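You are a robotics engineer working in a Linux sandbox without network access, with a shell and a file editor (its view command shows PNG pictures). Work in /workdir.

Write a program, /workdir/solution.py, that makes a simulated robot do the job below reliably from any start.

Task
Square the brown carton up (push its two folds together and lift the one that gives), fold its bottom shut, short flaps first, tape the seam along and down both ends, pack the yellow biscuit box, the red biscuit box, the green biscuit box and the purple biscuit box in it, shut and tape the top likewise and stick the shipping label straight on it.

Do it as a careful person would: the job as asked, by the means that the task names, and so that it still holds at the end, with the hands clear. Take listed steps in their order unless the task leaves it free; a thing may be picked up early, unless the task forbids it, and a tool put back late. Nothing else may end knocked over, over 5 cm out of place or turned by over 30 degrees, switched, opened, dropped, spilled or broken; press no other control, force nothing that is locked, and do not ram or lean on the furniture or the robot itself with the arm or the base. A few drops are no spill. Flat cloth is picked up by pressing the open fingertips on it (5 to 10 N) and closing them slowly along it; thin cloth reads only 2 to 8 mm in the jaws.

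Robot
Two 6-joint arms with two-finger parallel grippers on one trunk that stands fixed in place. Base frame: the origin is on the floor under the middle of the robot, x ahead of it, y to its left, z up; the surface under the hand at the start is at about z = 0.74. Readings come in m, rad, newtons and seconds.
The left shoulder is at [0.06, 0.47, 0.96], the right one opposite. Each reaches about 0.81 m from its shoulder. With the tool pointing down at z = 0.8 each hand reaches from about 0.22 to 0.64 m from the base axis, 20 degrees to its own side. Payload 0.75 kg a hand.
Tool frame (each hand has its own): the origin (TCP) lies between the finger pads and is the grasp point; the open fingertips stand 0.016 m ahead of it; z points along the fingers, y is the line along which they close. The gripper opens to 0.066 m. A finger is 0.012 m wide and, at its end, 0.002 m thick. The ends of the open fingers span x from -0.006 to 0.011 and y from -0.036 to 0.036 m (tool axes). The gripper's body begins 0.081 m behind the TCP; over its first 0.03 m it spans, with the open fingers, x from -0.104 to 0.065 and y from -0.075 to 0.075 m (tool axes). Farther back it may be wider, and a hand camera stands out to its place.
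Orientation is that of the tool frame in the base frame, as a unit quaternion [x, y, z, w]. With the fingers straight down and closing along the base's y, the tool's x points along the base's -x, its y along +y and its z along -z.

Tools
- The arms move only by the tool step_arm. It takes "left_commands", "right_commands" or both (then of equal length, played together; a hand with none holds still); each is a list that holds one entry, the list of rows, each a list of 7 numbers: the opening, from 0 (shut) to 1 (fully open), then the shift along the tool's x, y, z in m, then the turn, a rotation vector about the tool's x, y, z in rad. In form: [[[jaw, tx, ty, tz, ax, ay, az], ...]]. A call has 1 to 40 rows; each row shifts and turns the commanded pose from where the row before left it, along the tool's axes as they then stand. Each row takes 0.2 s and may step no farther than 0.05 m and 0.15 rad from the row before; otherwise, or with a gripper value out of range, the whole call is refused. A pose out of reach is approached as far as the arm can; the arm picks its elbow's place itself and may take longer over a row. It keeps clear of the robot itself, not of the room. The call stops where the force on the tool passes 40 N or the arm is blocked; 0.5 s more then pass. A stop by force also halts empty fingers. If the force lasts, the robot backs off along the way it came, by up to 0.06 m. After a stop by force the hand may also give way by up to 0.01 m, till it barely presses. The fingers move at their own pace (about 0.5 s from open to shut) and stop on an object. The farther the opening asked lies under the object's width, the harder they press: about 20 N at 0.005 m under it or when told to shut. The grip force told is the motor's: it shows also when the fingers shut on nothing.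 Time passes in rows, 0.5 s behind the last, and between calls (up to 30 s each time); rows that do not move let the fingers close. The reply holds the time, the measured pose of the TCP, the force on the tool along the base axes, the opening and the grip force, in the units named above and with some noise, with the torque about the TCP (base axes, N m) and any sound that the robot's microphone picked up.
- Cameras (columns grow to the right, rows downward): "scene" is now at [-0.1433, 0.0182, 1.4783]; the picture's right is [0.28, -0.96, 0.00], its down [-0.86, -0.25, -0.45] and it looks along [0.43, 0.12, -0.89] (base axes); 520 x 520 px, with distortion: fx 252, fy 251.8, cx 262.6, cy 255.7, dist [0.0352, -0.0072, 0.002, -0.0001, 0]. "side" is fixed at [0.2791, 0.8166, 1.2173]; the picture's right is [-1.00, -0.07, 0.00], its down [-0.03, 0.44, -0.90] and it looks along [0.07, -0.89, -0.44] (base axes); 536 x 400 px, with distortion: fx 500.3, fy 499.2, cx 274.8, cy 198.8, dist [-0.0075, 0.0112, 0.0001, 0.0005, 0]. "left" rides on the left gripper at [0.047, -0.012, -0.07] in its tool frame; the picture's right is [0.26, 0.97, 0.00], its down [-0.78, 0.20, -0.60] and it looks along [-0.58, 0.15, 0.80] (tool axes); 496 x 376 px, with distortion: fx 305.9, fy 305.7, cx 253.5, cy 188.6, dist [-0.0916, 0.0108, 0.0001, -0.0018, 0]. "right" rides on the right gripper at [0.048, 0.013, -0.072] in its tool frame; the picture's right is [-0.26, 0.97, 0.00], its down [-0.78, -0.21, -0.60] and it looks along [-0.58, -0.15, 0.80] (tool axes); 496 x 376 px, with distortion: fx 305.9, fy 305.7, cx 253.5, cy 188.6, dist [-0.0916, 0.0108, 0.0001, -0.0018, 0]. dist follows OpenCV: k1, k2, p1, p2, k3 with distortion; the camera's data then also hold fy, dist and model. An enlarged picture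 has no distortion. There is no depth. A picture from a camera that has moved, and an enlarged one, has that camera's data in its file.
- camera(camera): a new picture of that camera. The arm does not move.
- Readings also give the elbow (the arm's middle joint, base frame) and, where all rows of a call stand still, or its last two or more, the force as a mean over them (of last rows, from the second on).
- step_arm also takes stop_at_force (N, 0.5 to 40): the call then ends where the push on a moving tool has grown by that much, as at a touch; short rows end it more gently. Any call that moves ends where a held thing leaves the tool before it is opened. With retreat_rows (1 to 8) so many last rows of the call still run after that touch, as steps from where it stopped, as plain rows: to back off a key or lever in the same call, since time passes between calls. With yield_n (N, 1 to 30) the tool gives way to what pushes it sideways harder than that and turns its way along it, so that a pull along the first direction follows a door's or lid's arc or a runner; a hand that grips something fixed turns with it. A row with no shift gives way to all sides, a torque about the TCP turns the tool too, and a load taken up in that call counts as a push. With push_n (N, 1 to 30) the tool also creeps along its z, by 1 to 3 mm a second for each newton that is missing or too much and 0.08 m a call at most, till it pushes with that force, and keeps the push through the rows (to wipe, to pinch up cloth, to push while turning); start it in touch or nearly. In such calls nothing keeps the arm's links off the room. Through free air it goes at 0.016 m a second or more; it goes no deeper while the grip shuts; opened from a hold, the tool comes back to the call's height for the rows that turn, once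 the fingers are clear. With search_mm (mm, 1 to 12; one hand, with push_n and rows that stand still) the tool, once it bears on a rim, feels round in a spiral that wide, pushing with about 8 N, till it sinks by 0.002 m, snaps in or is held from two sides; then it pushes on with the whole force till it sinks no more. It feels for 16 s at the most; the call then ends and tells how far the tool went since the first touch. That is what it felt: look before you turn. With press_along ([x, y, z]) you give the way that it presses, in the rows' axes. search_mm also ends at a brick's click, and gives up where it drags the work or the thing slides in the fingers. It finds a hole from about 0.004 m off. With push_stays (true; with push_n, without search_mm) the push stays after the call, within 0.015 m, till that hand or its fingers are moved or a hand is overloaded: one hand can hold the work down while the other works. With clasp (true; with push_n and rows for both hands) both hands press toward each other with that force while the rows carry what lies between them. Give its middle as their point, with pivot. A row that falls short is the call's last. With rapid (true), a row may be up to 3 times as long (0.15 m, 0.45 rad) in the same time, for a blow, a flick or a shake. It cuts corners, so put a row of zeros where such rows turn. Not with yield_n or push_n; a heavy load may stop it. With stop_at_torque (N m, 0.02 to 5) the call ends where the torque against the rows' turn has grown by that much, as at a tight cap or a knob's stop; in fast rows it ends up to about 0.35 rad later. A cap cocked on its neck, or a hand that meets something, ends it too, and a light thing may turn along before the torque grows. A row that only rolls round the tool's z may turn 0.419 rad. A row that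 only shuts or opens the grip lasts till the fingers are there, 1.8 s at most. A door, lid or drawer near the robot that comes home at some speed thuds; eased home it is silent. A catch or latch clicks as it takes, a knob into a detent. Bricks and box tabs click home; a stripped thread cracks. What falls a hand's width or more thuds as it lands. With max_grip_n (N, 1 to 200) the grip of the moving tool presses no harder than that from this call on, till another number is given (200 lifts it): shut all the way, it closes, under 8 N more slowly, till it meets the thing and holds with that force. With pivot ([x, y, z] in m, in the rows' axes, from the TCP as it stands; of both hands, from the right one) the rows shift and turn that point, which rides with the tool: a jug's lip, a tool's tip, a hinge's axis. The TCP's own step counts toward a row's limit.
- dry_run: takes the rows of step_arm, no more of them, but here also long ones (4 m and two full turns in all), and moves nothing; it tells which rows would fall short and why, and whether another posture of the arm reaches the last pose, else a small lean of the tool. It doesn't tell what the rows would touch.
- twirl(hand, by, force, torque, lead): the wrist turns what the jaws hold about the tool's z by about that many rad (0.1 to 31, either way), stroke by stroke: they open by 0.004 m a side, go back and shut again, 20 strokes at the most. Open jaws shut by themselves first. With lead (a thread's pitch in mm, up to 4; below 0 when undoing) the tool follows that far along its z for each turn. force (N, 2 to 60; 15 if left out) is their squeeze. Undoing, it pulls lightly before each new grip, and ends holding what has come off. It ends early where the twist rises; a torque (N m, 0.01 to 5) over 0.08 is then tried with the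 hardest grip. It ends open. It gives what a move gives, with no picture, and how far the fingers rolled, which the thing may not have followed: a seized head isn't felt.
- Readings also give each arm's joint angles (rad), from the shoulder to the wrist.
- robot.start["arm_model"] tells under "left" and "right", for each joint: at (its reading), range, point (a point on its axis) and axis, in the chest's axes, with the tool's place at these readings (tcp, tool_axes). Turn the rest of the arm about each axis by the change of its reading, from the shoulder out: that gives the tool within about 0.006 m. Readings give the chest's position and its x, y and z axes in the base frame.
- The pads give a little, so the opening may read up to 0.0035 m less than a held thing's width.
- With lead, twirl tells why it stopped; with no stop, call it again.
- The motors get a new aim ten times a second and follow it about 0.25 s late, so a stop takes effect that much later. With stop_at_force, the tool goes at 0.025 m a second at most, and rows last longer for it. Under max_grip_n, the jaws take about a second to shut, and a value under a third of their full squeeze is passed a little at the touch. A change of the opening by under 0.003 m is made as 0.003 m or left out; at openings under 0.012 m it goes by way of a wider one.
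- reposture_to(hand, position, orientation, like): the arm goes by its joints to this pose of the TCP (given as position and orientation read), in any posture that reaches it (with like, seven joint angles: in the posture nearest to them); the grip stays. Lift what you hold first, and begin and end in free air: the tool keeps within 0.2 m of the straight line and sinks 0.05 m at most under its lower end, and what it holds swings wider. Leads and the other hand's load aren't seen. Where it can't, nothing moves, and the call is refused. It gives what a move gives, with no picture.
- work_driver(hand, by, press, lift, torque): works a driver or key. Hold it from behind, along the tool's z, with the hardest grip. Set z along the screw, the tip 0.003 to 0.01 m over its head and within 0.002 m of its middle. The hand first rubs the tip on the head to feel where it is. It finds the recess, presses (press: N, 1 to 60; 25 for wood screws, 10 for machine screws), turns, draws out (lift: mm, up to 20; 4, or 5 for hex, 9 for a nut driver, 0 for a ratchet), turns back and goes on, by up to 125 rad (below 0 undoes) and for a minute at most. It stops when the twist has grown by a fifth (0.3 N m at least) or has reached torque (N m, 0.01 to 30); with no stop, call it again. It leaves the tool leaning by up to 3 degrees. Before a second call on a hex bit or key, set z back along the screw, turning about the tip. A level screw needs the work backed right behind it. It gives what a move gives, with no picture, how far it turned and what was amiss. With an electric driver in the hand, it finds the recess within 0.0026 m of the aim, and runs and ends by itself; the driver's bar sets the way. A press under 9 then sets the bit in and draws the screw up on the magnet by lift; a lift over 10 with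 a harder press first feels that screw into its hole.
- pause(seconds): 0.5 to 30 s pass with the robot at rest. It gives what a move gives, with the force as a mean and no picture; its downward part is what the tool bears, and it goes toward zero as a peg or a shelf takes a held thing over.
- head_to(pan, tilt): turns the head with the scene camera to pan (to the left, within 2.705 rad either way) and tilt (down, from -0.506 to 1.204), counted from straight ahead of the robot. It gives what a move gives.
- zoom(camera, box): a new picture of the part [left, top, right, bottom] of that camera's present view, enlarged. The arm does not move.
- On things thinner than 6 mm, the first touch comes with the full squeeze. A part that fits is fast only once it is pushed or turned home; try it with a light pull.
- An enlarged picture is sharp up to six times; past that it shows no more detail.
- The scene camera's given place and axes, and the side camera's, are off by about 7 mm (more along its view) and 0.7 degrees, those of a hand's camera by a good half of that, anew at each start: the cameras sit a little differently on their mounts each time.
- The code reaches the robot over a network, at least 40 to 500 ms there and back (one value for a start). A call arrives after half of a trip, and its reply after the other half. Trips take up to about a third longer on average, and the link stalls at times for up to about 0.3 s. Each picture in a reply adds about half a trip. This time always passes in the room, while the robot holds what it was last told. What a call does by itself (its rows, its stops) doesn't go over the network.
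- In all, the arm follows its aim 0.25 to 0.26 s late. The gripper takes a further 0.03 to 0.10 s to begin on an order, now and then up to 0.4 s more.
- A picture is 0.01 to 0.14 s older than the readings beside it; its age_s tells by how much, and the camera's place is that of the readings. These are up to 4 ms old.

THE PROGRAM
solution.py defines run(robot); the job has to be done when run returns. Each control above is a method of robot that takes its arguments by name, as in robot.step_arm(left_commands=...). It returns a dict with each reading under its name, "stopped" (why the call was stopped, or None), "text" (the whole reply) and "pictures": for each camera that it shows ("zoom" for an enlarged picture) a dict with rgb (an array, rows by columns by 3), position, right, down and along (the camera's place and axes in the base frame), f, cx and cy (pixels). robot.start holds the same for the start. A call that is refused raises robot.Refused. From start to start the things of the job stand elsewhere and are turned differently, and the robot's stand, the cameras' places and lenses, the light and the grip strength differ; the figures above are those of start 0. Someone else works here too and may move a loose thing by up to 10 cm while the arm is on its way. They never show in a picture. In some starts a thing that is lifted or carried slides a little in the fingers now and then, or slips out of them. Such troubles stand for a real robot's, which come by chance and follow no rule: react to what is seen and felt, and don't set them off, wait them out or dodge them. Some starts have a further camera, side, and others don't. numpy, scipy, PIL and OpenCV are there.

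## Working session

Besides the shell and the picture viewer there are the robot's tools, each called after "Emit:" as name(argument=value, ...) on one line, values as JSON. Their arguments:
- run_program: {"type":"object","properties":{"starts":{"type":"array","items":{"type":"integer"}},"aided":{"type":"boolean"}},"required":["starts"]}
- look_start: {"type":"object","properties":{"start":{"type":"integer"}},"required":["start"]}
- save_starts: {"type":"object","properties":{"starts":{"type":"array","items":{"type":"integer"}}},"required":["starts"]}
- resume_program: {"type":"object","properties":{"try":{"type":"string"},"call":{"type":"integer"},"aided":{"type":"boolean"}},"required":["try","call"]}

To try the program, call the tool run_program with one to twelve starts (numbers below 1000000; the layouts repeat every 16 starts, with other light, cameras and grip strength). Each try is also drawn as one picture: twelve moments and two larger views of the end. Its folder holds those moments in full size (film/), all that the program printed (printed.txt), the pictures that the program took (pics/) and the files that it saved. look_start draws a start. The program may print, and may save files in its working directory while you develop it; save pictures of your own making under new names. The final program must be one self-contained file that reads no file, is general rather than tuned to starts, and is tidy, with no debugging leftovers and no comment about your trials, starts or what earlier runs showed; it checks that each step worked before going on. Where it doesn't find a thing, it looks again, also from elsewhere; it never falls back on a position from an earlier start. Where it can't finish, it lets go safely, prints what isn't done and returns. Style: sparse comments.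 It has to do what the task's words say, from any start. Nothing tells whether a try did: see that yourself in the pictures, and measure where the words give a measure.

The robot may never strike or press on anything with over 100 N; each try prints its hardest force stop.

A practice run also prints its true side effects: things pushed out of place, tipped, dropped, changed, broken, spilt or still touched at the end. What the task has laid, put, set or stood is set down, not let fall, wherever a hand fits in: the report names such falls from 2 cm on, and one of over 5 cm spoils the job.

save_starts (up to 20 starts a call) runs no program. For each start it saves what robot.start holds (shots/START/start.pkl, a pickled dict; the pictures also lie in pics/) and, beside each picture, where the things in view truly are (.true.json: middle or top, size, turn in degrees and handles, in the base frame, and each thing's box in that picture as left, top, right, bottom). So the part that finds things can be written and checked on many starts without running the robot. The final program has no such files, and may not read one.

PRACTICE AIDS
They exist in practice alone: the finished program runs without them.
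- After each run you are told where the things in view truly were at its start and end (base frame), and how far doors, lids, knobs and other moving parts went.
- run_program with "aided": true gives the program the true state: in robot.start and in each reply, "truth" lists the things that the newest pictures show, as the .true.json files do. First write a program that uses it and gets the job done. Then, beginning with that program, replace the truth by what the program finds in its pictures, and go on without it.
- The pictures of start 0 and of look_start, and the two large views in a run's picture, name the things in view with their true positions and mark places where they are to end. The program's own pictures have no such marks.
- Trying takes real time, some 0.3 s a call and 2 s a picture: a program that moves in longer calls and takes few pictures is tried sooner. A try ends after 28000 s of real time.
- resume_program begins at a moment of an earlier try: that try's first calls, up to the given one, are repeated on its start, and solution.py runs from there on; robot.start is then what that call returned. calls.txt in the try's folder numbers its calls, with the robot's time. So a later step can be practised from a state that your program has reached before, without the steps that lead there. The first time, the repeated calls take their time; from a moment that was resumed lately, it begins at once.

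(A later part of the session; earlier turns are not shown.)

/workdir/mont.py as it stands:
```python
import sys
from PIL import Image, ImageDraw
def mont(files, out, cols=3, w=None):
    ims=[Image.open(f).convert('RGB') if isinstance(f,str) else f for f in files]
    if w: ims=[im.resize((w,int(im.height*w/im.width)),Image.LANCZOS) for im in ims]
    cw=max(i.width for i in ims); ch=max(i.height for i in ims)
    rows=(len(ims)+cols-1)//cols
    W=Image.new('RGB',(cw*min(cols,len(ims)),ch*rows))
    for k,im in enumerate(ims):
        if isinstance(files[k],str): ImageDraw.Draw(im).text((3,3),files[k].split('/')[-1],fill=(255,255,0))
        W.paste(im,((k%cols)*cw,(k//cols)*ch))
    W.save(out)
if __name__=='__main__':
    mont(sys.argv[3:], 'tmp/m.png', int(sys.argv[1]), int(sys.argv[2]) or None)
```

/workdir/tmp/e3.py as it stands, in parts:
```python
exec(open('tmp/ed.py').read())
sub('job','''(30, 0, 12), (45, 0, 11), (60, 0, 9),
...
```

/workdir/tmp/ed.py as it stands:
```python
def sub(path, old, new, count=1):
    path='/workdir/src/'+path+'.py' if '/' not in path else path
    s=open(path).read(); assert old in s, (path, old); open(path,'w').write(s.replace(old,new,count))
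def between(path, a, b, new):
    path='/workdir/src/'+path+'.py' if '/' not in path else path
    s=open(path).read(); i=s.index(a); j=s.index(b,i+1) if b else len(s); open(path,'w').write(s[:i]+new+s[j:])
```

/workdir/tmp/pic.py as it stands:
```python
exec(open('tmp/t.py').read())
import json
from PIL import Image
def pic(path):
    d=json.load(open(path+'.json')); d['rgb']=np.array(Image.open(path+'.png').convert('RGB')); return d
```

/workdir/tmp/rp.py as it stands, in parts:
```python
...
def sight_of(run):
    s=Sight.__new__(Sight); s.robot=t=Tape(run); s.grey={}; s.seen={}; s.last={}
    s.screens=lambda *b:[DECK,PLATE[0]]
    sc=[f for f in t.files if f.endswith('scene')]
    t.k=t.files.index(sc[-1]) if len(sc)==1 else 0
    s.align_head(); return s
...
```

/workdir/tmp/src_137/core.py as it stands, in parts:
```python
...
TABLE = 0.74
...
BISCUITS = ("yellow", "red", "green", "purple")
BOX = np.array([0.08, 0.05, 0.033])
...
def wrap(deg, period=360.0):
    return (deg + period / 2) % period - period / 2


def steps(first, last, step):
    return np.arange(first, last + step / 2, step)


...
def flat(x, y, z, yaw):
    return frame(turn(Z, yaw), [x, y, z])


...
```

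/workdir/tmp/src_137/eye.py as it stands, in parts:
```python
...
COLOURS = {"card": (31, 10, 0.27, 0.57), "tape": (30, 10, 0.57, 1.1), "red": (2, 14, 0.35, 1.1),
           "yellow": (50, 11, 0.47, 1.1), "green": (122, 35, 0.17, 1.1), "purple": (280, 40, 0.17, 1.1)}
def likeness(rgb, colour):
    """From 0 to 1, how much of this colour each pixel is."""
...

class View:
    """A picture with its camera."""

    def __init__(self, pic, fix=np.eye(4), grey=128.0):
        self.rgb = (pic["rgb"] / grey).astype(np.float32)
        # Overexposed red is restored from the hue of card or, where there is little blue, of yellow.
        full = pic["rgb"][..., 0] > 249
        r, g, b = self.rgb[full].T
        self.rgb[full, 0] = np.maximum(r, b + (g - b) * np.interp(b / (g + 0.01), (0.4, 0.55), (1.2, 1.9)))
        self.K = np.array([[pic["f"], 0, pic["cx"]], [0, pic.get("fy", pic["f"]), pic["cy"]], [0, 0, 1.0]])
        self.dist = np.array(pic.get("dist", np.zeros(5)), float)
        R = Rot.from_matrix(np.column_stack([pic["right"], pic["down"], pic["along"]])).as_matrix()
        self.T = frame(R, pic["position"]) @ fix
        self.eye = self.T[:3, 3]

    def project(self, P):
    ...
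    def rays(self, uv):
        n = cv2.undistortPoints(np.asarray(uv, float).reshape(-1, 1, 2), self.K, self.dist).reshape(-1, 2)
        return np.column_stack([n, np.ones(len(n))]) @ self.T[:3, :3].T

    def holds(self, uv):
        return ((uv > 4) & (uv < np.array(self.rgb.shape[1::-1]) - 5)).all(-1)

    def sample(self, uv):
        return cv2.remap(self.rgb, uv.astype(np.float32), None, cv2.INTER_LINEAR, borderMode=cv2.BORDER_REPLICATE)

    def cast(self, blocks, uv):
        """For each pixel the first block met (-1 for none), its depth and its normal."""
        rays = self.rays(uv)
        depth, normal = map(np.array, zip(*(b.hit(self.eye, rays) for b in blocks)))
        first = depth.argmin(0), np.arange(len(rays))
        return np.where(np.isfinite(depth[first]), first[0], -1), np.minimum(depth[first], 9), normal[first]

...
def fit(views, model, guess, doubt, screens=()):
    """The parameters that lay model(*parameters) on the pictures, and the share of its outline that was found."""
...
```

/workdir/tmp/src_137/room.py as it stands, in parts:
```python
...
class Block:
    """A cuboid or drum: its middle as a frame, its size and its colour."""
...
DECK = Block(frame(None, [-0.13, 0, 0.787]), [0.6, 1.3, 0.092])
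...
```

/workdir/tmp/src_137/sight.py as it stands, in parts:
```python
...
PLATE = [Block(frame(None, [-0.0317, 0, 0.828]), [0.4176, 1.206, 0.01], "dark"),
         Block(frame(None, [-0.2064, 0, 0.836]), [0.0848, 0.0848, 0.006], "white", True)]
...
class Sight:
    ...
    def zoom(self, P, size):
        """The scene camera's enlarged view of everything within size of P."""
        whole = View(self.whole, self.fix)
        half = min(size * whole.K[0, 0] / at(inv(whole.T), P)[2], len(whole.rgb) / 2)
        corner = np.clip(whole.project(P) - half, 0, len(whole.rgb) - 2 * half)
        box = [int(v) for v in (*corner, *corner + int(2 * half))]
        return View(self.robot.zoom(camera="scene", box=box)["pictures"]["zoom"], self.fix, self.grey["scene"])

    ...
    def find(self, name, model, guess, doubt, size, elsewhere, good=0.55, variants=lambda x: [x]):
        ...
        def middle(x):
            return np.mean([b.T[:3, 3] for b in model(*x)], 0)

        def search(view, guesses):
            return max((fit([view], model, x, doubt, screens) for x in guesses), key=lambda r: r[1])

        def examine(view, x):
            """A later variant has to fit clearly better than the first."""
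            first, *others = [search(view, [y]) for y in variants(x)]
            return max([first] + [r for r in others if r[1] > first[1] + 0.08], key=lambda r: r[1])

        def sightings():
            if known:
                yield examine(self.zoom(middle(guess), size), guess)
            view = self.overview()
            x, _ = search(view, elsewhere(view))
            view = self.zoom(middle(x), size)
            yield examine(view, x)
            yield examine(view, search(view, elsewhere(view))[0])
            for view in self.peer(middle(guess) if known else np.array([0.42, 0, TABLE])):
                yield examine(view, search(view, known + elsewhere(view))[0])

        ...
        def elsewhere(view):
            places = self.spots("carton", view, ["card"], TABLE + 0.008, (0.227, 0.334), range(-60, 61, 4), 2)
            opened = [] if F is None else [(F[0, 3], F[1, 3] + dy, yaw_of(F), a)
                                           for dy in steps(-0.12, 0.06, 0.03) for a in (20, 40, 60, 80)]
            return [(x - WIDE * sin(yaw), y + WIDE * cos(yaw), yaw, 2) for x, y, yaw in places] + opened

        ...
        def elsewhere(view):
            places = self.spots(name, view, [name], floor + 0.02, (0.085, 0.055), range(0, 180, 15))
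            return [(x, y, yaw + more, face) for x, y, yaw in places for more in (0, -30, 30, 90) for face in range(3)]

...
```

```bash
cd /workdir && cat > tmp/y2.py <<'EOF'
exec(open('tmp/rp.py').read())
for run in ['137_start109','131_start98','137_start110','137_start117']:
    s=sight_of(run); print(run,s.grey)
    for f in s.robot.files[:16]:
        if not f.endswith(('zoom','scene')): continue
        p=pic(f); v=View(p,s.fix); P=np.array([[[0.24,0.1,TABLE],[0.45,0.05,TABLE],[0.46,-0.1,TABLE],[0.3,0.22,TABLE]]]); uv=v.project(P); ok=v.holds(uv)[0]
        print(f[-9:],p['rgb'].shape[:2],[ (128*c).round().tolist() for c,o in zip(v.sample(uv)[0],ok) if o], round((p['rgb'][...,0]>249).mean(),3))
EOF
python3 tmp/y2.py 2>&1 | cut -c1-170; ls shots | wc -l; grep -n "likeness" src/*.py
```

```text
137_start109 {'scene': array([163.156, 158.133, 143.994], dtype=float32)}
006_scene (520, 520) [[161.0, 157.0, 143.0], [174.0, 136.0, 90.0], [176.0, 138.0, 89.0], [168.0, 161.0, 147.0]] 0.005
/007_zoom (520, 520) [] 0.015
/008_zoom (520, 520) [] 0.004
/009_zoom (520, 520) [] 0.005
/010_zoom (520, 520) [] 0.009
/011_zoom (520, 520) [[180.0, 178.0, 163.0], [194.0, 153.0, 100.0], [194.0, 151.0, 98.0], [192.0, 187.0, 170.0]] 0.089
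/012_zoom (520, 520) [[180.0, 178.0, 162.0], [202.0, 159.0, 107.0], [200.0, 156.0, 104.0], [195.0, 189.0, 173.0]] 0.09
/013_zoom (520, 520) [] 0.049
/015_zoom (520, 520) [[184.0, 181.0, 166.0], [199.0, 157.0, 101.0], [197.0, 154.0, 101.0], [197.0, 189.0, 173.0]] 0.09
/016_zoom (520, 520) [[191.0, 148.0, 96.0]] 0.085
/017_zoom (520, 520) [[179.0, 176.0, 162.0], [198.0, 156.0, 103.0], [193.0, 151.0, 99.0], [195.0, 190.0, 173.0]] 0.09
/018_zoom (520, 520) [[216.0, 169.0, 112.0], [216.0, 211.0, 192.0]] 0.067
048_scene (520, 520) [[163.0, 160.0, 146.0], [172.0, 134.0, 89.0], [173.0, 137.0, 87.0], [168.0, 163.0, 150.0]] 0.005
/049_zoom (520, 520) [] 0.015
131_start98 {'scene': array([188.077, 159.619, 138.979], dtype=float32)}
006_scene (520, 520) [[186.0, 159.0, 139.0], [200.0, 171.0, 151.0], [203.0, 139.0, 87.0], [194.0, 167.0, 144.0]] 0.123
/007_zoom (520, 520) [] 0.107
/008_zoom (520, 520) [] 0.114
/009_zoom (520, 520) [] 0.182
/010_zoom (520, 520) [] 0.205
/011_zoom (520, 520) [[193.0, 166.0, 144.0], [215.0, 182.0, 161.0], [215.0, 146.0, 92.0], [201.0, 170.0, 148.0]] 0.117
/012_zoom (520, 520) [[190.0, 163.0, 141.0], [212.0, 179.0, 156.0], [212.0, 144.0, 89.0], [201.0, 170.0, 149.0]] 0.116
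/013_zoom (520, 520) [] 0.441
/014_zoom (520, 520) [[192.0, 166.0, 142.0], [217.0, 185.0, 162.0], [212.0, 144.0, 88.0], [203.0, 173.0, 149.0]] 0.116
/015_zoom (520, 520) [[213.0, 181.0, 159.0]] 0.112
/016_zoom (520, 520) [[194.0, 167.0, 145.0], [214.0, 182.0, 160.0], [214.0, 147.0, 90.0], [202.0, 172.0, 149.0]] 0.116
/017_zoom (520, 520) [[191.0, 164.0, 143.0], [188.0, 128.0, 80.0]] 0.181
/019_zoom (520, 520) [[193.0, 166.0, 144.0], [215.0, 182.0, 160.0], [214.0, 146.0, 92.0], [204.0, 173.0, 150.0]] 0.116
/020_zoom (520, 520) [[255.0, 220.0, 195.0], [235.0, 199.0, 172.0]] 0.358
/021_zoom (520, 520) [[194.0, 165.0, 145.0], [216.0, 184.0, 162.0], [212.0, 145.0, 89.0], [201.0, 170.0, 148.0]] 0.116
/022_zoom (520, 520) [[202.0, 137.0, 86.0]] 0.128
137_start110 {'scene': array([157.922, 156.095, 150.   ], dtype=float32)}
006_scene (520, 520) [[88.0, 80.0, 72.0], [173.0, 140.0, 96.0], [175.0, 148.0, 113.0], [152.0, 143.0, 127.0]] 0.008
/007_zoom (520, 520) [] 0.015
/008_zoom (520, 520) [] 0.001
/009_zoom (520, 520) [] 0.005
/010_zoom (520, 520) [] 0.043
/011_zoom (520, 520) [[65.0, 61.0, 51.0], [188.0, 152.0, 105.0], [193.0, 157.0, 111.0], [167.0, 163.0, 153.0]] 0.068
/012_zoom (520, 520) [[45.0, 39.0, 30.0], [191.0, 153.0, 107.0], [190.0, 154.0, 109.0], [168.0, 163.0, 155.0]] 0.069
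/013_zoom (520, 520) [[232.0, 191.0, 138.0]] 0.037
/014_zoom (520, 520) [[47.0, 42.0, 33.0], [190.0, 154.0, 108.0], [194.0, 159.0, 112.0], [168.0, 162.0, 152.0]] 0.069
/016_zoom (520, 520) [] 0.052
/017_zoom (520, 520) [[46.0, 40.0, 31.0], [190.0, 153.0, 108.0], [192.0, 156.0, 111.0], [168.0, 165.0, 153.0]] 0.069
/018_zoom (520, 520) [] 0.082
/019_zoom (520, 520) [[47.0, 41.0, 32.0], [191.0, 154.0, 109.0], [192.0, 156.0, 111.0], [168.0, 165.0, 154.0]] 0.069
/020_zoom (520, 520) [[167.0, 133.0, 92.0]] 0.024
/022_zoom (520, 520) [[48.0, 41.0, 32.0], [192.0, 154.0, 109.0], [194.0, 157.0, 111.0], [168.0, 164.0, 155.0]] 0.069
/023_zoom (520, 520) [] 0.01
137_start117 {'scene': array([137.312, 147.758, 148.843], dtype=float32)}
006_scene (520, 520) [[142.0, 155.0, 155.0], [33.0, 39.0, 44.0], [122.0, 127.0, 126.0], [101.0, 79.0, 56.0]] 0.0
/007_zoom (520, 520) [] 0.004
/008_zoom (520, 520) [] 0.0
/009_zoom (520, 520) [] 0.003
/010_zoom (520, 520) [] 0.003
/011_zoom (520, 520) [[174.0, 190.0, 191.0], [48.0, 56.0, 64.0], [162.0, 172.0, 175.0], [128.0, 98.0, 69.0]] 0.017
/012_zoom (520, 520) [[174.0, 190.0, 191.0], [51.0, 57.0, 66.0], [158.0, 170.0, 173.0], [126.0, 96.0, 66.0]] 0.017
/013_zoom (520, 520) [] 0.003
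/014_zoom (520, 520) [[175.0, 188.0, 191.0], [52.0, 59.0, 65.0], [157.0, 171.0, 172.0], [127.0, 95.0, 68.0]] 0.017
/015_zoom (520, 520) [[45.0, 50.0, 58.0]] 0.05
/017_zoom (520, 520) [[175.0, 190.0, 192.0], [51.0, 60.0, 66.0], [157.0, 166.0, 169.0], [126.0, 96.0, 67.0]] 0.017
/018_zoom (520, 520) [[49.0, 56.0, 62.0], [154.0, 165.0, 167.0]] 0.033
/019_zoom (520, 520) [[172.0, 186.0, 188.0], [51.0, 59.0, 64.0], [157.0, 169.0, 172.0], [128.0, 97.0, 69.0]] 0.018
/020_zoom (520, 520) [[152.0, 162.0, 165.0]] 0.036
/021_zoom (520, 520) [[174.0, 189.0, 190.0], [50.0, 58.0, 65.0], [157.0, 170.0, 172.0], [125.0, 96.0, 68.0]] 0.018
/023_zoom (520, 520) [[153.0, 164.0, 166.0]] 0.03
20
src/eye.py:8:def likeness(rgb, colour):
src/eye.py:95:            like = likeness(rgb, colour)
src/sight.py:117:        like = cv2.morphologyEx(np.max([likeness(rgb, c) for c in colours], 0), cv2.MORPH_CLOSE, np.ones((3, 3)))
src/sight.py:310:        self.note("contents", [round(likeness(rgb, name).sum()) for name in BISCUITS])
src/sight.py:311:        return {name for name in BISCUITS if likeness(rgb, name).sum() > 35}
src/sight.py:327:        return likeness(view.sample(view.project(at(T, P))), "white").mean()
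```

```bash
cd /workdir && cat tmp/ed.py tmp/t.py && python3 - <<'EOF'
exec(open('tmp/ed.py').read())
between('eye','def likeness(rgb, colour):','class View:','')
sub('eye','''        self.rgb = (pic["rgb"] / grey).astype(np.float32)
        # Overexposed red is restored from the hue of card or, where there is little blue, of yellow.
        full = pic["rgb"][..., 0] > 249
        r, g, b = self.rgb[full].T
        self.rgb[full, 0] = np.maximum(r, b + (g - b) * np.interp(b / (g + 0.01), (0.4, 0.55), (1.2, 1.9)))
''','''        self.rgb, self.brightest = (pic["rgb"] / grey).astype(np.float32), 247 / np.ravel(grey)[0]
''')
sub('eye','''    def cast(self, blocks, uv):''','''    def likeness(self, rgb, colour):
        """From 0 to 1, how much of this colour each sample is; overexposed red is taken to be as much as the hue needs."""
        def ramp(value, width):
            return np.clip(0.5 + value / width, 0, 1)

        hue, width, least, most = COLOURS.get(colour, [0] * 4)
        r, g, b = np.moveaxis(rgb, -1, 0)
        if 20 < hue < 60:
            r = np.maximum(r, (r > self.brightest) * (b + (g - b) * 60 / hue))
        h, s, v = np.moveaxis(cv2.cvtColor(np.dstack([r, g, b]).astype(np.float32), cv2.COLOR_RGB2HSV), -1, 0)
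        if colour == "dark":
            return ramp(0.72 - v, 0.4) * ramp(0.14 - s * v, 0.06)
        if colour == "white":
            return ramp(v - 1.12, 0.25) * ramp(0.24 - s, 0.1)
        return ramp(width - np.abs(wrap(h - hue)), 5) * ramp(s - least, 0.1) * ramp(most - s, 0.06) * ramp(v - 0.25, 0.1)

    def cast(self, blocks, uv):''')
sub('eye','like = likeness(rgb, colour)','like = self.likeness(rgb, colour)')
sub('sight','[likeness(rgb, c) for c in colours]','[view.likeness(rgb, c) for c in colours]')
sub('sight','[round(likeness(rgb, name)','[round(view.likeness(rgb, name)')
sub('sight','if likeness(rgb, name).sum() > 35','if view.likeness(rgb, name).sum() > 35')
sub('sight','return likeness(view.sample(','return view.likeness(view.sample(')
sub('sight','''            yield examine(view, search(view, elsewhere(view))[0])
''','''            yield examine(view, search(view, elsewhere(view))[0])
            yield examine(self.zoom(middle(x), 2 * size), x)
''')
EOF
head -20 src/eye.py; grep -n likeness src/*.py
```

```text
def sub(path, old, new, count=1):
    path='/workdir/src/'+path+'.py' if '/' not in path else path
    s=open(path).read(); assert old in s, (path, old); open(path,'w').write(s.replace(old,new,count))
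def between(path, a, b, new):
    path='/workdir/src/'+path+'.py' if '/' not in path else path
    s=open(path).read(); i=s.index(a); j=s.index(b,i+1) if b else len(s); open(path,'w').write(s[:i]+new+s[j:])
__name__='x'; exec(open('tmp/off.py').read())
def ev(j,f,*c):
    t=j.trial(-0.6); t.rig.rate=lambda v,w,r=t.rig: (v<r.rating) and (setattr(r,'rating',v),setattr(r,'what',w))
    try: f(t,*c)
    except Failed as e: return -9,short_(str(e).split('[')[0])+''.join(str(e).partition('[')[1:]),t
    return t.rig.rating,short_(t.rig.what),t
def tab(j,f,rows,cols):
    print(' '*12,*['%-16s'%fmt(c) for c in cols])
    for r in rows: print('%-12s'%fmt(r),*['%5.2f %-10s'%(lambda e:(e[0],e[1][:10]))(ev(j,f,r,c)) for c in cols])
def top(j,f,choices,n=4):
    res=sorted(((*ev(j,f,*c),c) for c in choices),key=lambda r:-r[0])
    for r in res[:n]: print('  %.2f'%r[0],r[1],fmt(r[3]),*r[2].rig.in_the_way)
def resume(path):
    calls,n,job,faults=pickle.load(open('/workdir/runs/'+path,'rb')); FAULTS.update(faults); job.plans={}; job.creased=False; job.top=None; job.rig.awake=1e99; return job
def grip_at(psi): return frame(aim([cos(psi), 0, sin(psi)], Y), [GRIP, 0, 0]) @ frame(None, [-0.004, 0, -0.012])


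# Hue with its half width, and least and most saturation, in light that makes the table grey.
COLOURS = {"card": (31, 10, 0.27, 0.57), "tape": (30, 10, 0.57, 1.1), "red": (2, 14, 0.35, 1.1),
           "yellow": (50, 11, 0.47, 1.1), "green": (122, 35, 0.17, 1.1), "purple": (280, 40, 0.17, 1.1)}


class View:
    """A picture with its camera."""

    def __init__(self, pic, fix=np.eye(4), grey=128.0):
        self.rgb, self.brightest = (pic["rgb"] / grey).astype(np.float32), 247 / np.ravel(grey)[0]
        self.K = np.array([[pic["f"], 0, pic["cx"]], [0, pic.get("fy", pic["f"]), pic["cy"]], [0, 0, 1.0]])
        self.dist = np.array(pic.get("dist", np.zeros(5)), float)
        R = Rot.from_matrix(np.column_stack([pic["right"], pic["down"], pic["along"]])).as_matrix()
        self.T = frame(R, pic["position"]) @ fix
        self.eye = self.T[:3, 3]

    def project(self, P):
        c = at(inv(self.T), P)
src/eye.py:39:    def likeness(self, rgb, colour):
src/eye.py:93:            like = self.likeness(rgb, colour)
src/sight.py:117:        like = cv2.morphologyEx(np.max([view.likeness(rgb, c) for c in colours], 0), cv2.MORPH_CLOSE, np.ones((3, 3)))
src/sight.py:311:        self.note("contents", [round(view.likeness(rgb, name).sum()) for name in BISCUITS])
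src/sight.py:312:        return {name for name in BISCUITS if view.likeness(rgb, name).sum() > 35}
src/sight.py:328:        return view.likeness(view.sample(view.project(at(T, P))), "white").mean()
```

```bash
cd /workdir && cat > tmp/y3.py <<'EOF'
exec(open('tmp/rp.py').read())
import sys
runs=sorted(os.path.basename(d) for r in sys.argv[1:] for d in glob.glob(f'runs/{r}_start*'))
for run in runs:
    s=sight_of(run); out={}
    s.screens=lambda *b:[DECK,PLATE[0]]
    for f in s.robot.files[7:26]:
        if not f.endswith('zoom'): continue
        p=pic(f)
        if p['f']<1400: continue
        v=View(p,s.fix,s.grey['scene'])
        ray=v.rays([[260,260]])[0]; P=v.eye+ray*(TABLE+0.016-v.eye[2])/ray[2]
        c=v.sample(v.project(P+np.array([[[x,y,0.016] for x in steps(-.03,.03,.004)] for y in steps(-.03,.03,.004)])))
        name=max(BISCUITS,key=lambda n:v.likeness(c,n).sum())
        if v.likeness(c,name).mean()<0.1: continue
        model=lambda x,y,yaw:[Block(flat(x,y,TABLE+BOX[2]/2,yaw),BOX,name)]
        x,sh=max((fit([v],model,[*P[:2],yaw],(0.008,0.008,12),[DECK]) for yaw in range(0,180,30)),key=lambda r:r[1])
        v.brightest=99; _,old=fit([v],model,x,(0.008,0.008,12),[DECK])
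        out.setdefault(name[0],(sh,old))
    print(run,' '.join(f'{k} {a:.2f}'+(f'({b:.2f})' if abs(a-b)>0.02 else '') for k,(a,b) in out.items()),flush=True)
EOF
export OMP_NUM_THREADS=1 OPENBLAS_NUM_THREADS=1; (python3 tmp/y3.py 137 114 > tmp/y3a.txt 2>&1 &  python3 tmp/y3.py 131 123 > tmp/y3b.txt 2>&1; wait); cat tmp/y3a.txt tmp/y3b.txt
```

```text
114_start64 y 0.91 r 0.87 g 0.93 p 0.80
114_start65 y 0.82 r 0.68 g 0.74 p 0.90
114_start66 y 0.88 r 0.88 g 0.78 p 0.70
114_start68 y 0.93 r 0.82 g 0.85 p 0.70
114_start69 y 0.98 r 0.71 g 0.71 p 0.94
114_start70 y 0.72 r 0.94 g 0.92 p 0.72
114_start72 y 0.90 r 0.99 g 0.88 p 0.87
114_start73 y 0.74 r 0.95 g 0.89 p 0.67
114_start75 y 0.74 r 0.64 g 0.73 p 0.91
114_start76 y 0.68 r 0.72 g 0.95 p 0.68
114_start78 y 0.67 r 0.74 g 0.84 p 0.70
114_start79 y 0.79(0.65) r 0.88 g 0.88 p 0.95
137_start108 y 0.66 r 0.70 g 0.95 p 0.63
137_start109 y 0.69(0.53)
137_start110 y 0.65 r 0.72 g 0.87 p 0.66
137_start111 y 0.87 r 0.87 g 0.84 p 0.92
137_start112 y 0.82 r 0.81 g 0.82 p 0.76
137_start113 y 0.88 r 0.66 g 0.75 p 0.86
137_start114 y 0.88 r 0.91 g 0.76 p 0.73
137_start115 y 0.93 r 0.96 g 0.69 p 0.81
137_start116 y 0.90 r 0.74 g 0.75 p 0.67
137_start117 y 0.92 r 0.66 g 0.67 p 0.85
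137_start118 y 0.72 r 0.89 g 0.88 p 0.67
137_start119 y 0.68 r 0.65 g 0.68 p 0.84
123_start80 y 0.88 r 0.84 g 0.88 p 0.77
123_start81 y 0.81 r 0.66 g 0.76 p 0.89
123_start83 y 0.97 r 0.97 g 0.70 p 0.87
123_start84 y 0.90(0.87) r 0.78 g 0.80 p 0.70
123_start86 y 0.71 r 0.92 g 0.91 p 0.72
123_start87 y 0.69 r 0.83 g 0.72 p 0.88
123_start89 y 0.71 r 0.93 g 0.87 p 0.66
123_start90 y 0.69 r 0.77 g 0.95 p 0.67
123_start91 y 0.72 r 0.65 g 0.76 p 0.90
123_start93 y 0.67 r 0.92 g 0.94 p 0.66
123_start94 y 0.64 r 0.66 g 0.81 p 0.67
123_start95 y 0.85 r 0.90 g 0.85 p 0.95
131_start100 y 0.86 r 0.74 g 0.76 p 0.64
131_start101 y 0.93 r 0.68 g 0.69 p 0.89
131_start102 y 0.71 r 0.95 g 0.92 p 0.71
131_start103 y 0.66 r 0.82 g 0.68 p 0.85
131_start104 y 0.87(0.58) r 0.98 g 0.93 p 0.84
131_start105 y 0.77 r 0.95 g 0.87 p 0.69
131_start106 y 0.67 r 0.73 g 0.92 p 0.66
131_start107 y 0.73 r 0.66 g 0.75 p 0.91
131_start96 y 0.88 r 0.83 g 0.89 p 0.78
131_start97 y 0.90 r 0.70 g 0.76 p 0.94
131_start98 y 0.90 r 0.88 g 0.79 p 0.72
131_start99 y 0.98 r 0.97 g 0.70 p 0.85
```

View /workdir/runs/137_start111/film.png

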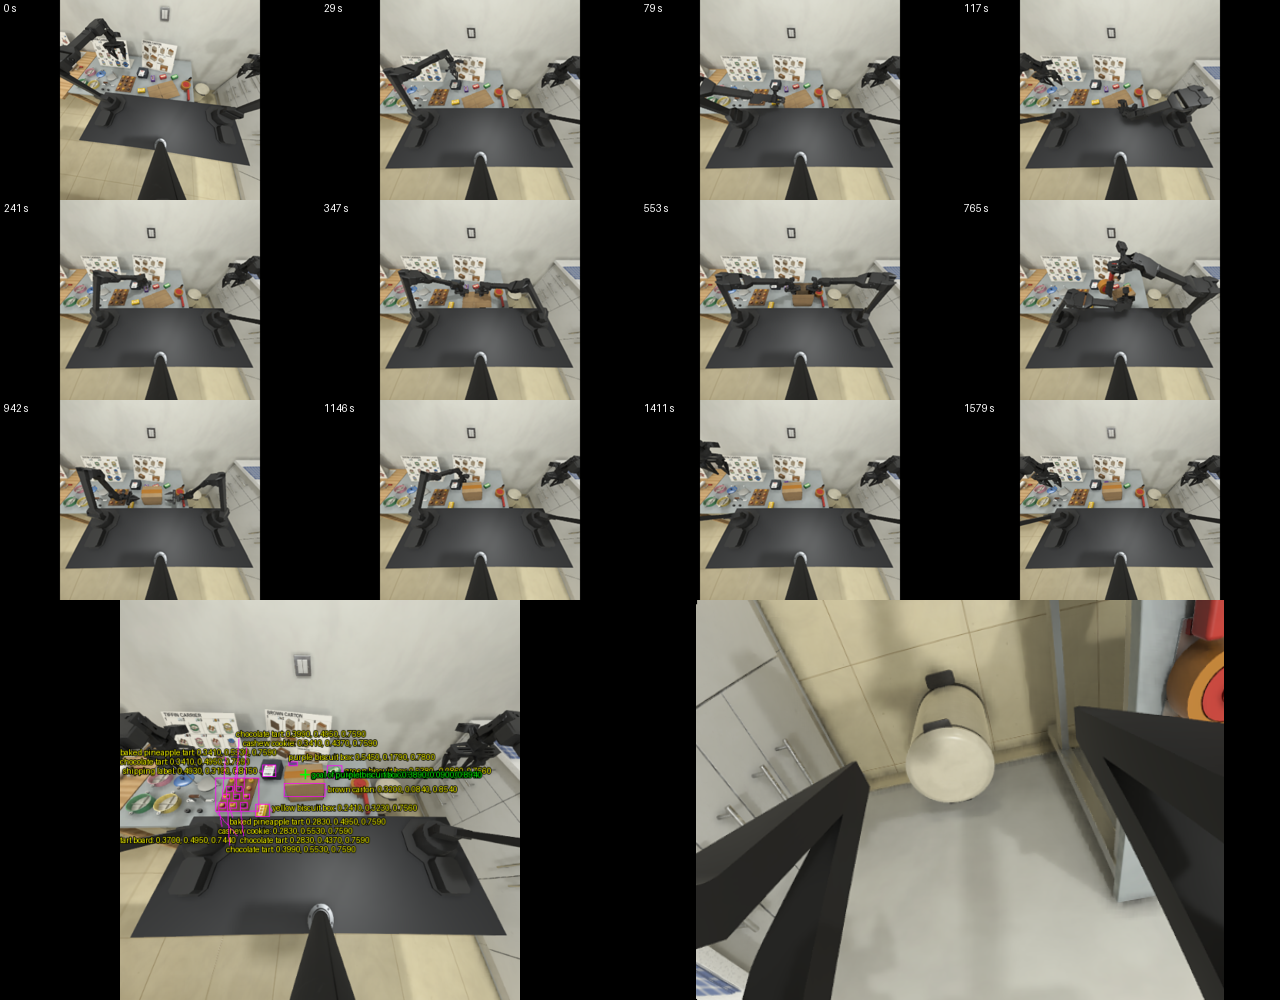

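```bash
cd /workdir && R=runs/137_start111; awk '{print}' $R/calls.txt | sed -n '1,3p' | cut -c1-200; grep -n "" $R/calls.txt | awk -F: '$1>500' | cut -c1-110 | awk 'NR%1==0' | grep -v "zoom" | cut -d: -f2- | awk '{printf "%s | ", substr($0,1,40)} NR%4==0{print ""}' | head -50; ls $R/pics/*.png | sed 's/.*\///;s/.png//' | awk -F_ '$1>500' | tr '\n' ' '
```

```text
1 1.0 s step_arm
2 2.9 s step_arm
3 4.8 s step_arm
501 1149.4 s step_arm | 502 1150.6 s step_arm | 503 1151.7 s step_arm | 504 1153.1 s step_arm | 
505 1155.7 s step_arm | 506 1156.8 s step_arm | 507 1158.8 s step_arm | 508 1162.9 s step_arm | 
513 1171.0 s step_arm | 514 1174.3 s step_arm | 515 1175.6 s step_arm | 516 1175.9 s camera | 
517 1179.2 s step_arm | 521 1188.3 s step_arm | 522 1191.6 s step_arm | 523 1192.9 s step_arm | 
524 1193.2 s camera | 525 1196.5 s step_arm | 526 1200.8 s pause | 530 1208.3 s step_arm | 
531 1211.4 s step_arm | 532 1212.8 s step_arm | 533 1213.0 s camera | 534 1216.3 s step_arm | 
538 1225.1 s step_arm | 539 1228.3 s step_arm | 540 1229.6 s step_arm | 541 1229.9 s camera | 
542 1233.3 s step_arm | 543 1237.5 s step_arm | 544 1238.8 s step_arm | 545 1240.2 s step_arm | 
546 1242.0 s step_arm | 547 1243.5 s step_arm | 548 1245.2 s step_arm | 549 1246.8 s step_arm | 
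550 1248.4 s step_arm | 551 1250.0 s step_arm | 561 1260.1 s step_arm | 562 1263.3 s step_arm | 
563 1264.6 s step_arm | 564 1264.9 s camera | 565 1268.2 s step_arm | 569 1277.2 s step_arm | 
570 1280.4 s step_arm | 571 1281.8 s step_arm | 572 1282.1 s camera | 573 1285.5 s step_arm | 
574 1289.6 s pause | 578 1296.9 s step_arm | 579 1300.1 s step_arm | 580 1301.4 s step_arm | 
581 1301.7 s camera | 582 1304.9 s step_arm | 586 1312.6 s step_arm | 587 1315.8 s step_arm | 
588 1317.1 s step_arm | 589 1317.3 s camera | 590 1320.6 s step_arm | 591 1323.9 s step_arm | 
592 1325.3 s step_arm | 593 1326.6 s step_arm | 594 1328.4 s step_arm | 595 1330.0 s step_arm | 
596 1331.9 s step_arm | 597 1333.4 s step_arm | 598 1335.0 s step_arm | 599 1336.6 s step_arm | 
609 1345.6 s step_arm | 610 1348.8 s step_arm | 611 1350.1 s step_arm | 612 1350.3 s camera | 
613 1353.6 s step_arm | 617 1361.2 s step_arm | 618 1364.4 s step_arm | 619 1365.8 s step_arm | 
620 1366.1 s camera | 621 1369.3 s step_arm | 622 1372.5 s pause | 626 1378.6 s step_arm | 
627 1381.7 s step_arm | 628 1383.1 s step_arm | 629 1383.3 s camera | 630 1386.6 s step_arm | 
634 1393.9 s step_arm | 635 1397.0 s step_arm | 636 1398.4 s step_arm | 637 1398.7 s camera | 
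638 1401.9 s step_arm | 639 1405.1 s step_arm | 640 1406.4 s step_arm | 641 1407.8 s step_arm | 
642 1409.6 s step_arm | 643 1411.1 s step_arm | 644 1412.9 s step_arm | 645 1414.4 s step_arm | 
646 1416.0 s step_arm | 647 1417.6 s step_arm | 657 1426.1 s step_arm | 658 1429.2 s step_arm | 
659 1430.5 s step_arm | 660 1430.8 s camera | 661 1434.0 s step_arm | 665 1441.6 s step_arm | 
666 1444.7 s step_arm | 667 1446.0 s step_arm | 668 1446.3 s camera | 669 1449.5 s step_arm | 
673 1457.7 s step_arm | 674 1460.9 s step_arm | 675 1462.3 s step_arm | 676 1462.6 s camera | 
677 1465.8 s step_arm | 681 1473.5 s step_arm | 682 1476.6 s step_arm | 683 1477.9 s step_arm | 
684 1478.2 s camera | 685 1481.6 s step_arm | 686 1484.9 s step_arm | 687 1486.3 s step_arm | 
688 1487.6 s step_arm | 689 1489.4 s step_arm | 690 1490.9 s step_arm | 691 1492.7 s step_arm | 
692 1494.2 s step_arm | 693 1495.8 s step_arm | 694 1497.3 s step_arm | 701 1501.3 s pause | 
705 1507.5 s step_arm | 706 1510.7 s step_arm | 707 1512.1 s step_arm | 708 1512.3 s camera | 
709 1515.5 s step_arm | 713 1523.2 s step_arm | 714 1526.3 s step_arm | 715 1527.6 s step_arm | 
716 1527.9 s camera | 717 1531.1 s step_arm | 721 1539.3 s step_arm | 722 1542.5 s step_arm | 
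723 1543.8 s step_arm | 724 1544.0 s camera | 725 1547.3 s step_arm | 729 1555.0 s step_arm | 
730 1558.1 s step_arm | 731 1559.5 s step_arm | 732 1559.7 s camera | 733 1563.0 s step_arm | 
734 1566.3 s step_arm | 735 1567.7 s step_arm | 736 1569.1 s step_arm | 737 1570.8 s step_arm | 
738 1572.4 s step_arm | 739 1574.1 s step_arm | 740 1575.9 s step_arm | 741 1577.5 s step_arm | 
742 1579.0 s step_arm | 508_zoom 509_zoom 510_zoom 515_left 520_right 522_zoom 524_zoom 525_zoom 526_zoom 527_zoom 528_zoom 530_zoom 531_zoom 532_zoom 536_left 538_zoom 539_zoom 540_zoom 544_left 563_zoom 564_zoom 565_zoom 566_zoom 570_left 572_zoom 573_zoom 574_zoom 578_left 581_zoom 582_zoom 583_zoom 588_left 590_zoom 591_zoom 592_zoom 596_left 607_zoom 608_zoom 609_zoom 610_zoom 611_zoom 612_zoom 613_zoom 614_zoom 615_zoom 619_left 621_zoom 622_zoom 623_zoom 628_left 631_zoom 632_zoom 633_zoom 637_left 639_zoom 640_zoom 641_zoom 645_left 656_zoom 657_zoom 658_zoom 659_zoom 660_zoom 661_zoom 662_zoom 663_zoom 665_zoom 669_left 671_zoom 672_zoom 673_zoom 677_left 680_zoom 681_zoom 682_zoom 686_left 688_zoom 689_zoom 690_zoom 694_left 706_zoom 707_zoom 708_zoom 709_zoom 710_zoom 711_zoom 712_zoom 713_zoom 714_zoom 718_left 720_zoom 721_zoom 722_zoom 726_left 728_zoom 729_zoom 730_zoom 734_left 736_zoom 737_zoom 738_zoom 742_left 754_zoom 755_zoom 756_zoom 757_zoom 758_zoom 759_zoom 761_zoom 762_zoom 763_zoom 767_left 769_zoom 770_zoom 771_zoom 775_left 777_zoom 778_zoom 779_zoom 783_left 785_zoom 786_zoom 787_zoom 791_left 
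```

```bash
cd /workdir && grep -n "def pick" -B62 -A100 src/job.py | sed -n '60,175p'; grep -n "^def grips" -B22 -A75 src/job.py
```

```text
642-        self.both(clasp, (1, 0.02, spare), speed=0.05, push=squeeze(C, 0))
643-        self.both(clasp, (1, 0.04, 0.08))
644-
645:    def pick(self, name, hand, grip):
646-        rig, box = self.rig, self.rig.room[name]
647-        way = descent(box.T @ grip)
648-        self.rig.park(OTHER[hand])
649-        rig.go(hand, jaw=1.0)
650-        rig.enter(hand, way)
651-        self.sight.confirm(name, 0.012)
652-        rig.place(**{hand: way[1]}, speed=0.1)
653-        box = self.sight.between_fingers(hand, box)
654-        way = descent(box.T @ grip)
655-        del rig.room[name], self.sight.seen[name]
656-        rig.go(hand, way[1:], speed=0.05, rest=1)
657-        rig.go(hand, jaw=0, rest=1)
658-        self.note(f"gripped {name}")
659-        rig.check_grip(hand, f"{name} box", 2 * box.half[1] - 0.006, 2 * box.half[1] + 0.004)
660-        rig.load[hand], self.taken_at = [Block(hold(grip), 2 * box.half, name)], box.T @ inv(hold(grip))
661-        rig.go(hand, way[::-1], speed=0.1)
662-
663-    def put_down(self, hand, T):
664-        """Set the held box down with the hand at T."""
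665-        rig, (box,) = self.rig, self.rig.load[hand]
666-        way = descent(shifted(T, 0.002 * Z))
667-        rig.enter(hand, way)
668-        rig.settle(hand, within=0.002)
669-        rig.check_grip(hand, f"{box.colour} box", 0.025, 0.055)
670-        rig.go(hand, way, speed=0.08, rest=1)
671-        rig.go(hand, jaw=1.0, rest=1)
672-        rig.load[hand] = []
673-        rig.go(hand, way[::-1], speed=0.1)
674-
675-    def draw_box(self, name, hand, T, way):
676-        """Press the shut fingertips on a box and draw it over the table."""
677-        rig, box, path = self.rig, self.rig.room[name], drawing(T, way)
678-        rig.park(OTHER[hand])
679-        rig.go(hand, jaw=0)
680-        rig.enter(hand, path)
681-        del rig.room[name]
682-        rig.place(**{hand: path[1]}, speed=0.08, within=0.002)
683-        rig.feel(hand)
684-        rig.go(hand, push=-6 * Z, rest=1)
685-        rig.go(hand, shifted(rig.goal(hand), way), speed=0.04, rest=1)
686-        self.note("drawn")
687-        rig.go(hand, push=0 * Z)
688-        rig.go(hand, [shifted(T, way + 0.01 * Z), path[-1]], speed=0.08)
689-        rig.room[name] = Block(shifted(box.T, way), 2 * box.half, name)
690-        self.sight.last[name][:2] += way[:2]
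691-        rig.park(hand)
692-
693-    def put_in(self, hand, C, ys, floor, lean):
694-        """Lower the held box at the first of ys, slide it through the others and let go."""
695-        rig, (box,) = self.rig, self.rig.load[hand]
696-
697-        def held(y, up=0.0):
698-            R = C[:3, :3] @ turn(Z, 60 * y) @ turn(X, 400 * y) @ leaning(0, lean)
699-            P = box.points() @ R.T
700-            middle = at(C, [0.017, y, 0]) - (R @ box.T[:3, 3] @ C[:3, 0]) * C[:3, 0] - TIP * (R[:, 2] @ C[:3, 1]) * C[:3, 1]
701-            return frame(R, [*middle[:2], TABLE + floor + 0.003 + up - P[:, 2].min()])
702-
703-        def shaft(y):
704-            inner = np.clip(y, -0.03, 0.03)
705-            return [held(inner, 0.18 - floor), held(inner, 0.06), held(y, 0.02), held(y)]
706-
707-        way = shaft(ys[0]) + [held(y) for y in ys[1:]]
708-        rig.enter(hand, way)
709-        rig.settle(hand, within=0.002)
710-        rig.check_grip(hand, f"{box.colour} box", 0.025, 0.055)
711-        if floor > 0.02:
712-            rig.place(**{hand: way[:3]}, speed=0.08)
713-        rig.go(hand, way[2 * (floor > 0.02):], speed=0.08, rest=1)
714-        self.note("down")
715-        rig.go(hand, jaw=(2 * box.half[1] + 0.0107) / 0.066, rest=1)
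716-        rig.load[hand] = []
717-        rig.go(hand, shaft(ys[-1])[::-1], speed=0.1)
718-
719-    def peel(self, L, pitch, yaw):
720-        """Pinch the label's free end and lift it off the feeder."""
721-        rig = self.rig
722-        way = [L @ flat(-0.033 - back, 0, up, 0) @ pincer(pitch, yaw, depth) for back, up, depth in
723-               ((0, 0.005, -0.035), (0, 0.005, 0), (0.01, 0.022, 0), (0.03, 0.07, 0))]
724-        rig.go("left", jaw=0.45)
725-        rig.room["shut carton"] = rig.room["carton"]
726-        rig.enter("left", way)
727-        self.sight.confirm("feeder")
728-        rig.room.pop("label", None)
729-        rig.settle("left")
730-        rig.go("left", way[1], speed=0.05, rest=1)
731-        self.label_yaw = yaw
732-        rig.go("left", jaw=0, rest=2)
733-        rig.go("left", way[2:], speed=0.035, rest=1)
734-        del rig.room["shut carton"]
735-        self.note("peeled")
736-
737-    def lay_label(self, goal, yaw, slope, roll):
738-        """Lower the label about its far end, pin that down with the right hand and let go."""
739-        rig, aimed, clear = self.rig, goal, 0.015 + 0.03 * abs(sin(roll))
740-
741-        def hanging(T, rise, up):
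742-            return T @ frame(turn(X, roll) @ turn(Y, rise), [0.045, 0, up]) @ frame(None, [-0.045, 0, 0])
743-
744-        def pinch(rise, up=0.0, back=0.0):
745-            T = hanging(aimed, rise, up) @ frame(turn(Y, slope - rise), [-0.033, 0, 0]) @ pincer(0, yaw, 0)
71-
72-
73-def dabber(L, x, z):
74-    return L @ tip_at([x, 0, z], upright(aim([-cos(60), 0, -sin(60)], Y)))
75-
76-
77-def hold(grip):
78-    """A box in the tool's frame once it has lined up with the pads."""
79-    B = inv(grip)
80-    return frame(aim(B[:3, 2] * [1, 0, 1], np.sign(B[1, 1]) * Y), B[:3, 3] * [1, 0, 1])
81-
82-
83-def descent(T):
84-    """The way down to a box, from higher up if it lies on another."""
85-    return [shifted(T, 0.07 * Z - 0.02 * T[:3, 2] if T[2, 3] < TABLE + 0.06 else 0.14 * Z), shifted(T, 0.025 * Z), T]
86-
87-
88-def has_room(hand, T, others, spare=0.012):
89-    return (max(map(slack, postures(hand, T)), default=-1) > 0.04 and gap(hand_points(T, 1), others) > 0.004
90-            and gap(at(T, BODY), others) > spare and best_posture(hand, descent(T))[0] > 0.04)
91-
92-
93:def grips(box, others, ways, spare=0.012):
94-    """The hands that can take a box, each with its pose in the box's frame, best first."""
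95-    hands = sorted(HANDS, key=lambda h: np.linalg.norm(box.T[:3, 3] - SHOULDER[h]))
96-    for tilt, side, yaw, offset, end in ways:
97-        depth = 0.0135 + 0.0002 * abs(side)
98-        grip = frame(turn(Z, end)) @ tip_at([offset, 0, box.half[2] - depth], turn(Z, yaw) @ turn(X, side) @ leaning(0, tilt))
99-        yield from ((hand, grip) for hand in hands if has_room(hand, box.T @ grip, others, spare))
100-
101-
102-def drawing(T, way):
103-    """The fingertips' way onto a box, along with it and off it."""
104-    back = 0.01 * Z - 0.07 * T[:3, 2]
105-    return [shifted(T, d) for d in (back, 0.008 * Z, 0.5 * way, way, way + back)]
106-
107-
108-def can_draw(hand, T, way, others):
109-    path = drawing(T, way)
110-    return (all(max(map(slack, postures(hand, P)), default=-1) > 0.04 for P in path)
111-            and all(gap(hand_points(P, 0), others) > 0.008 and gap(at(P, BODY), others) > 0.014 for P in path)
112-            and best_posture(hand, path)[0] > 0.04)
113-
114-
115-def touches(box, others):
116-    """The hands that can set their shut fingertips on a box, each with its pose, best first."""
117-    for (lean, heading, spin, offset), hand in product(TOUCHING, HANDS):
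118-        P = at(box.T, [offset, 0, box.half[2]])
119-        x, y, _ = P - SHOULDER[hand]
120-        T = tip_at(P, turn(Z, degrees(atan2(y, x)) + heading) @ leaning(0, lean) @ turn(Z, spin))
121-        if can_draw(hand, T, 0 * Z, others):
122-            yield hand, T
123-
124-
125-class Moves:
126-    """The hands' movements; with a rehearsal for a rig, they are only thought through."""
127-
128-    def __init__(self, rig, sight):
129-        self.rig, self.sight, self.grip, self.notch, self.plans = rig, sight, gun_grip(SWING), 0.0005, {}
130-
131-    def trial(self, floor):
132-        trial = copy.copy(self)
133-        trial.rig = Rehearsal(self.rig, floor)
134-        trial.sight = Foresight(trial.rig, self.sight)
135-        return trial
136-
137-    def rating(self, step, choice, floor=0.0):
138-        """How much room a step leaves, less something for each box in its way; no lower than floor."""
139-        trial = self.trial(floor)
140-        try:
141-            step(trial, *choice)
142-        except Failed:
143-            return floor
144-        return trial.rig.rating - 0.1 * len(trial.rig.in_the_way)
145-
146-    def choose(self, step, choices):
147-        """The choice with the best rating, and that rating; early ones are preferred."""
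148-        best, merit, handicap = None, self.rig.floor, 0.0
149-        for choice in choices:
150-            handicap += 0.006 * (merit > 0.2)
151-            if merit + handicap >= 0.9:
152-                break
153-            value = self.rating(step, choice, merit + handicap) - handicap
154-            if value > merit + 1e-6:
155-                best, merit = choice, value
156-        self.note(f"rated {step.__name__} {merit:.2f}", best)
157-        if best is None:
158-            raise Failed("the hands have no room for it")
159-        return best, merit
160-
161-    def plan(self, step, choices):
162-        """Choose, but keep to an earlier plan as long as it holds."""
163-        key = step.__qualname__, len(choices)
164-        choice, promise = self.plans.get(key, (None, 0))
165-        least = max(0.4, promise - 0.15, self.rig.floor)
166-        if not (choice and any(all(map(np.allclose, choice, c)) for c in choices) and self.rating(step, choice, least) > least):
167-            self.plans[key] = self.choose(step, choices)
168-        return self.plans[key][0]
```

```bash
cd /workdir && R=runs/137_start111; ls $R/pics/*.png | sed 's/.*\///;s/.png//' | awk -F_ '$1>430 && $1<512' | tr '\n' ' '; echo; sed -n '455,500p' $R/calls.txt | awk '{printf "%s %s %s| ", $1,$2,substr($4,1,4)}'; ls $R/film
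```

```text
433_zoom 440_zoom 457_zoom 458_zoom 459_zoom 463_left 468_right 470_zoom 471_zoom 472_zoom 473_zoom 474_zoom 475_zoom 476_zoom 481_zoom 492_zoom 496_zoom 508_zoom 509_zoom 510_zoom 
455 959.1 step| 456 965.9 step| 457 966.2 zoom| 458 966.9 zoom| 459 981.0 zoom| 460 1011.9 step| 461 1016.0 step| 462 1017.4 step| 463 1017.7 came| 464 1022.0 step| 465 1047.6 step| 466 1053.1 step| 467 1054.4 step| 468 1054.7 came| 469 1060.3 step| 470 1088.2 zoom| 471 1088.6 zoom| 472 1089.0 zoom| 473 1089.4 zoom| 474 1089.8 zoom| 475 1090.3 zoom| 476 1091.8 paus| 477 1092.2 zoom| 478 1092.7 zoom| 479 1094.9 zoom| 480 1099.5 step| 481 1103.8 step| 482 1105.2 step| 483 1105.4 came| 484 1109.9 step| 485 1113.0 zoom| 486 1113.5 zoom| 487 1115.4 zoom| 488 1119.9 step| 489 1124.2 step| 490 1125.6 step| 491 1125.9 came| 492 1130.2 step| 493 1136.0 step| 494 1140.5 step| 495 1142.5 step| 496 1143.7 step| 497 1144.8 step| 498 1145.9 step| 499 1147.1 step| 500 1148.2 step| 00_0s.png
01_29s.png
02_79s.png
03_117s.png
04_241s.png
05_347s.png
06_553s.png
07_765s.png
08_942s.png
09_1146s.png
10_1411s.png
11_1579s.png
```

```bash
cd /workdir && R=runs/137_start111/pics; python3 mont.py 5 260 $R/{470_zoom,471_zoom,472_zoom,474_zoom,476_zoom,481_zoom,492_zoom,496_zoom,508_zoom,509_zoom,510_zoom,515_left,520_right,522_zoom,524_zoom,525_zoom,530_zoom,536_left,544_left,791_left}.png; ls $R/*.png | sed 's/.*\///;s/.png//' | awk -F_ '$1>476 && $1<545' | tr '\n' ' '
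```

```text
481_zoom 492_zoom 496_zoom 508_zoom 509_zoom 510_zoom 515_left 520_right 522_zoom 524_zoom 525_zoom 526_zoom 527_zoom 528_zoom 530_zoom 531_zoom 532_zoom 536_left 538_zoom 539_zoom 540_zoom 544_left 
```

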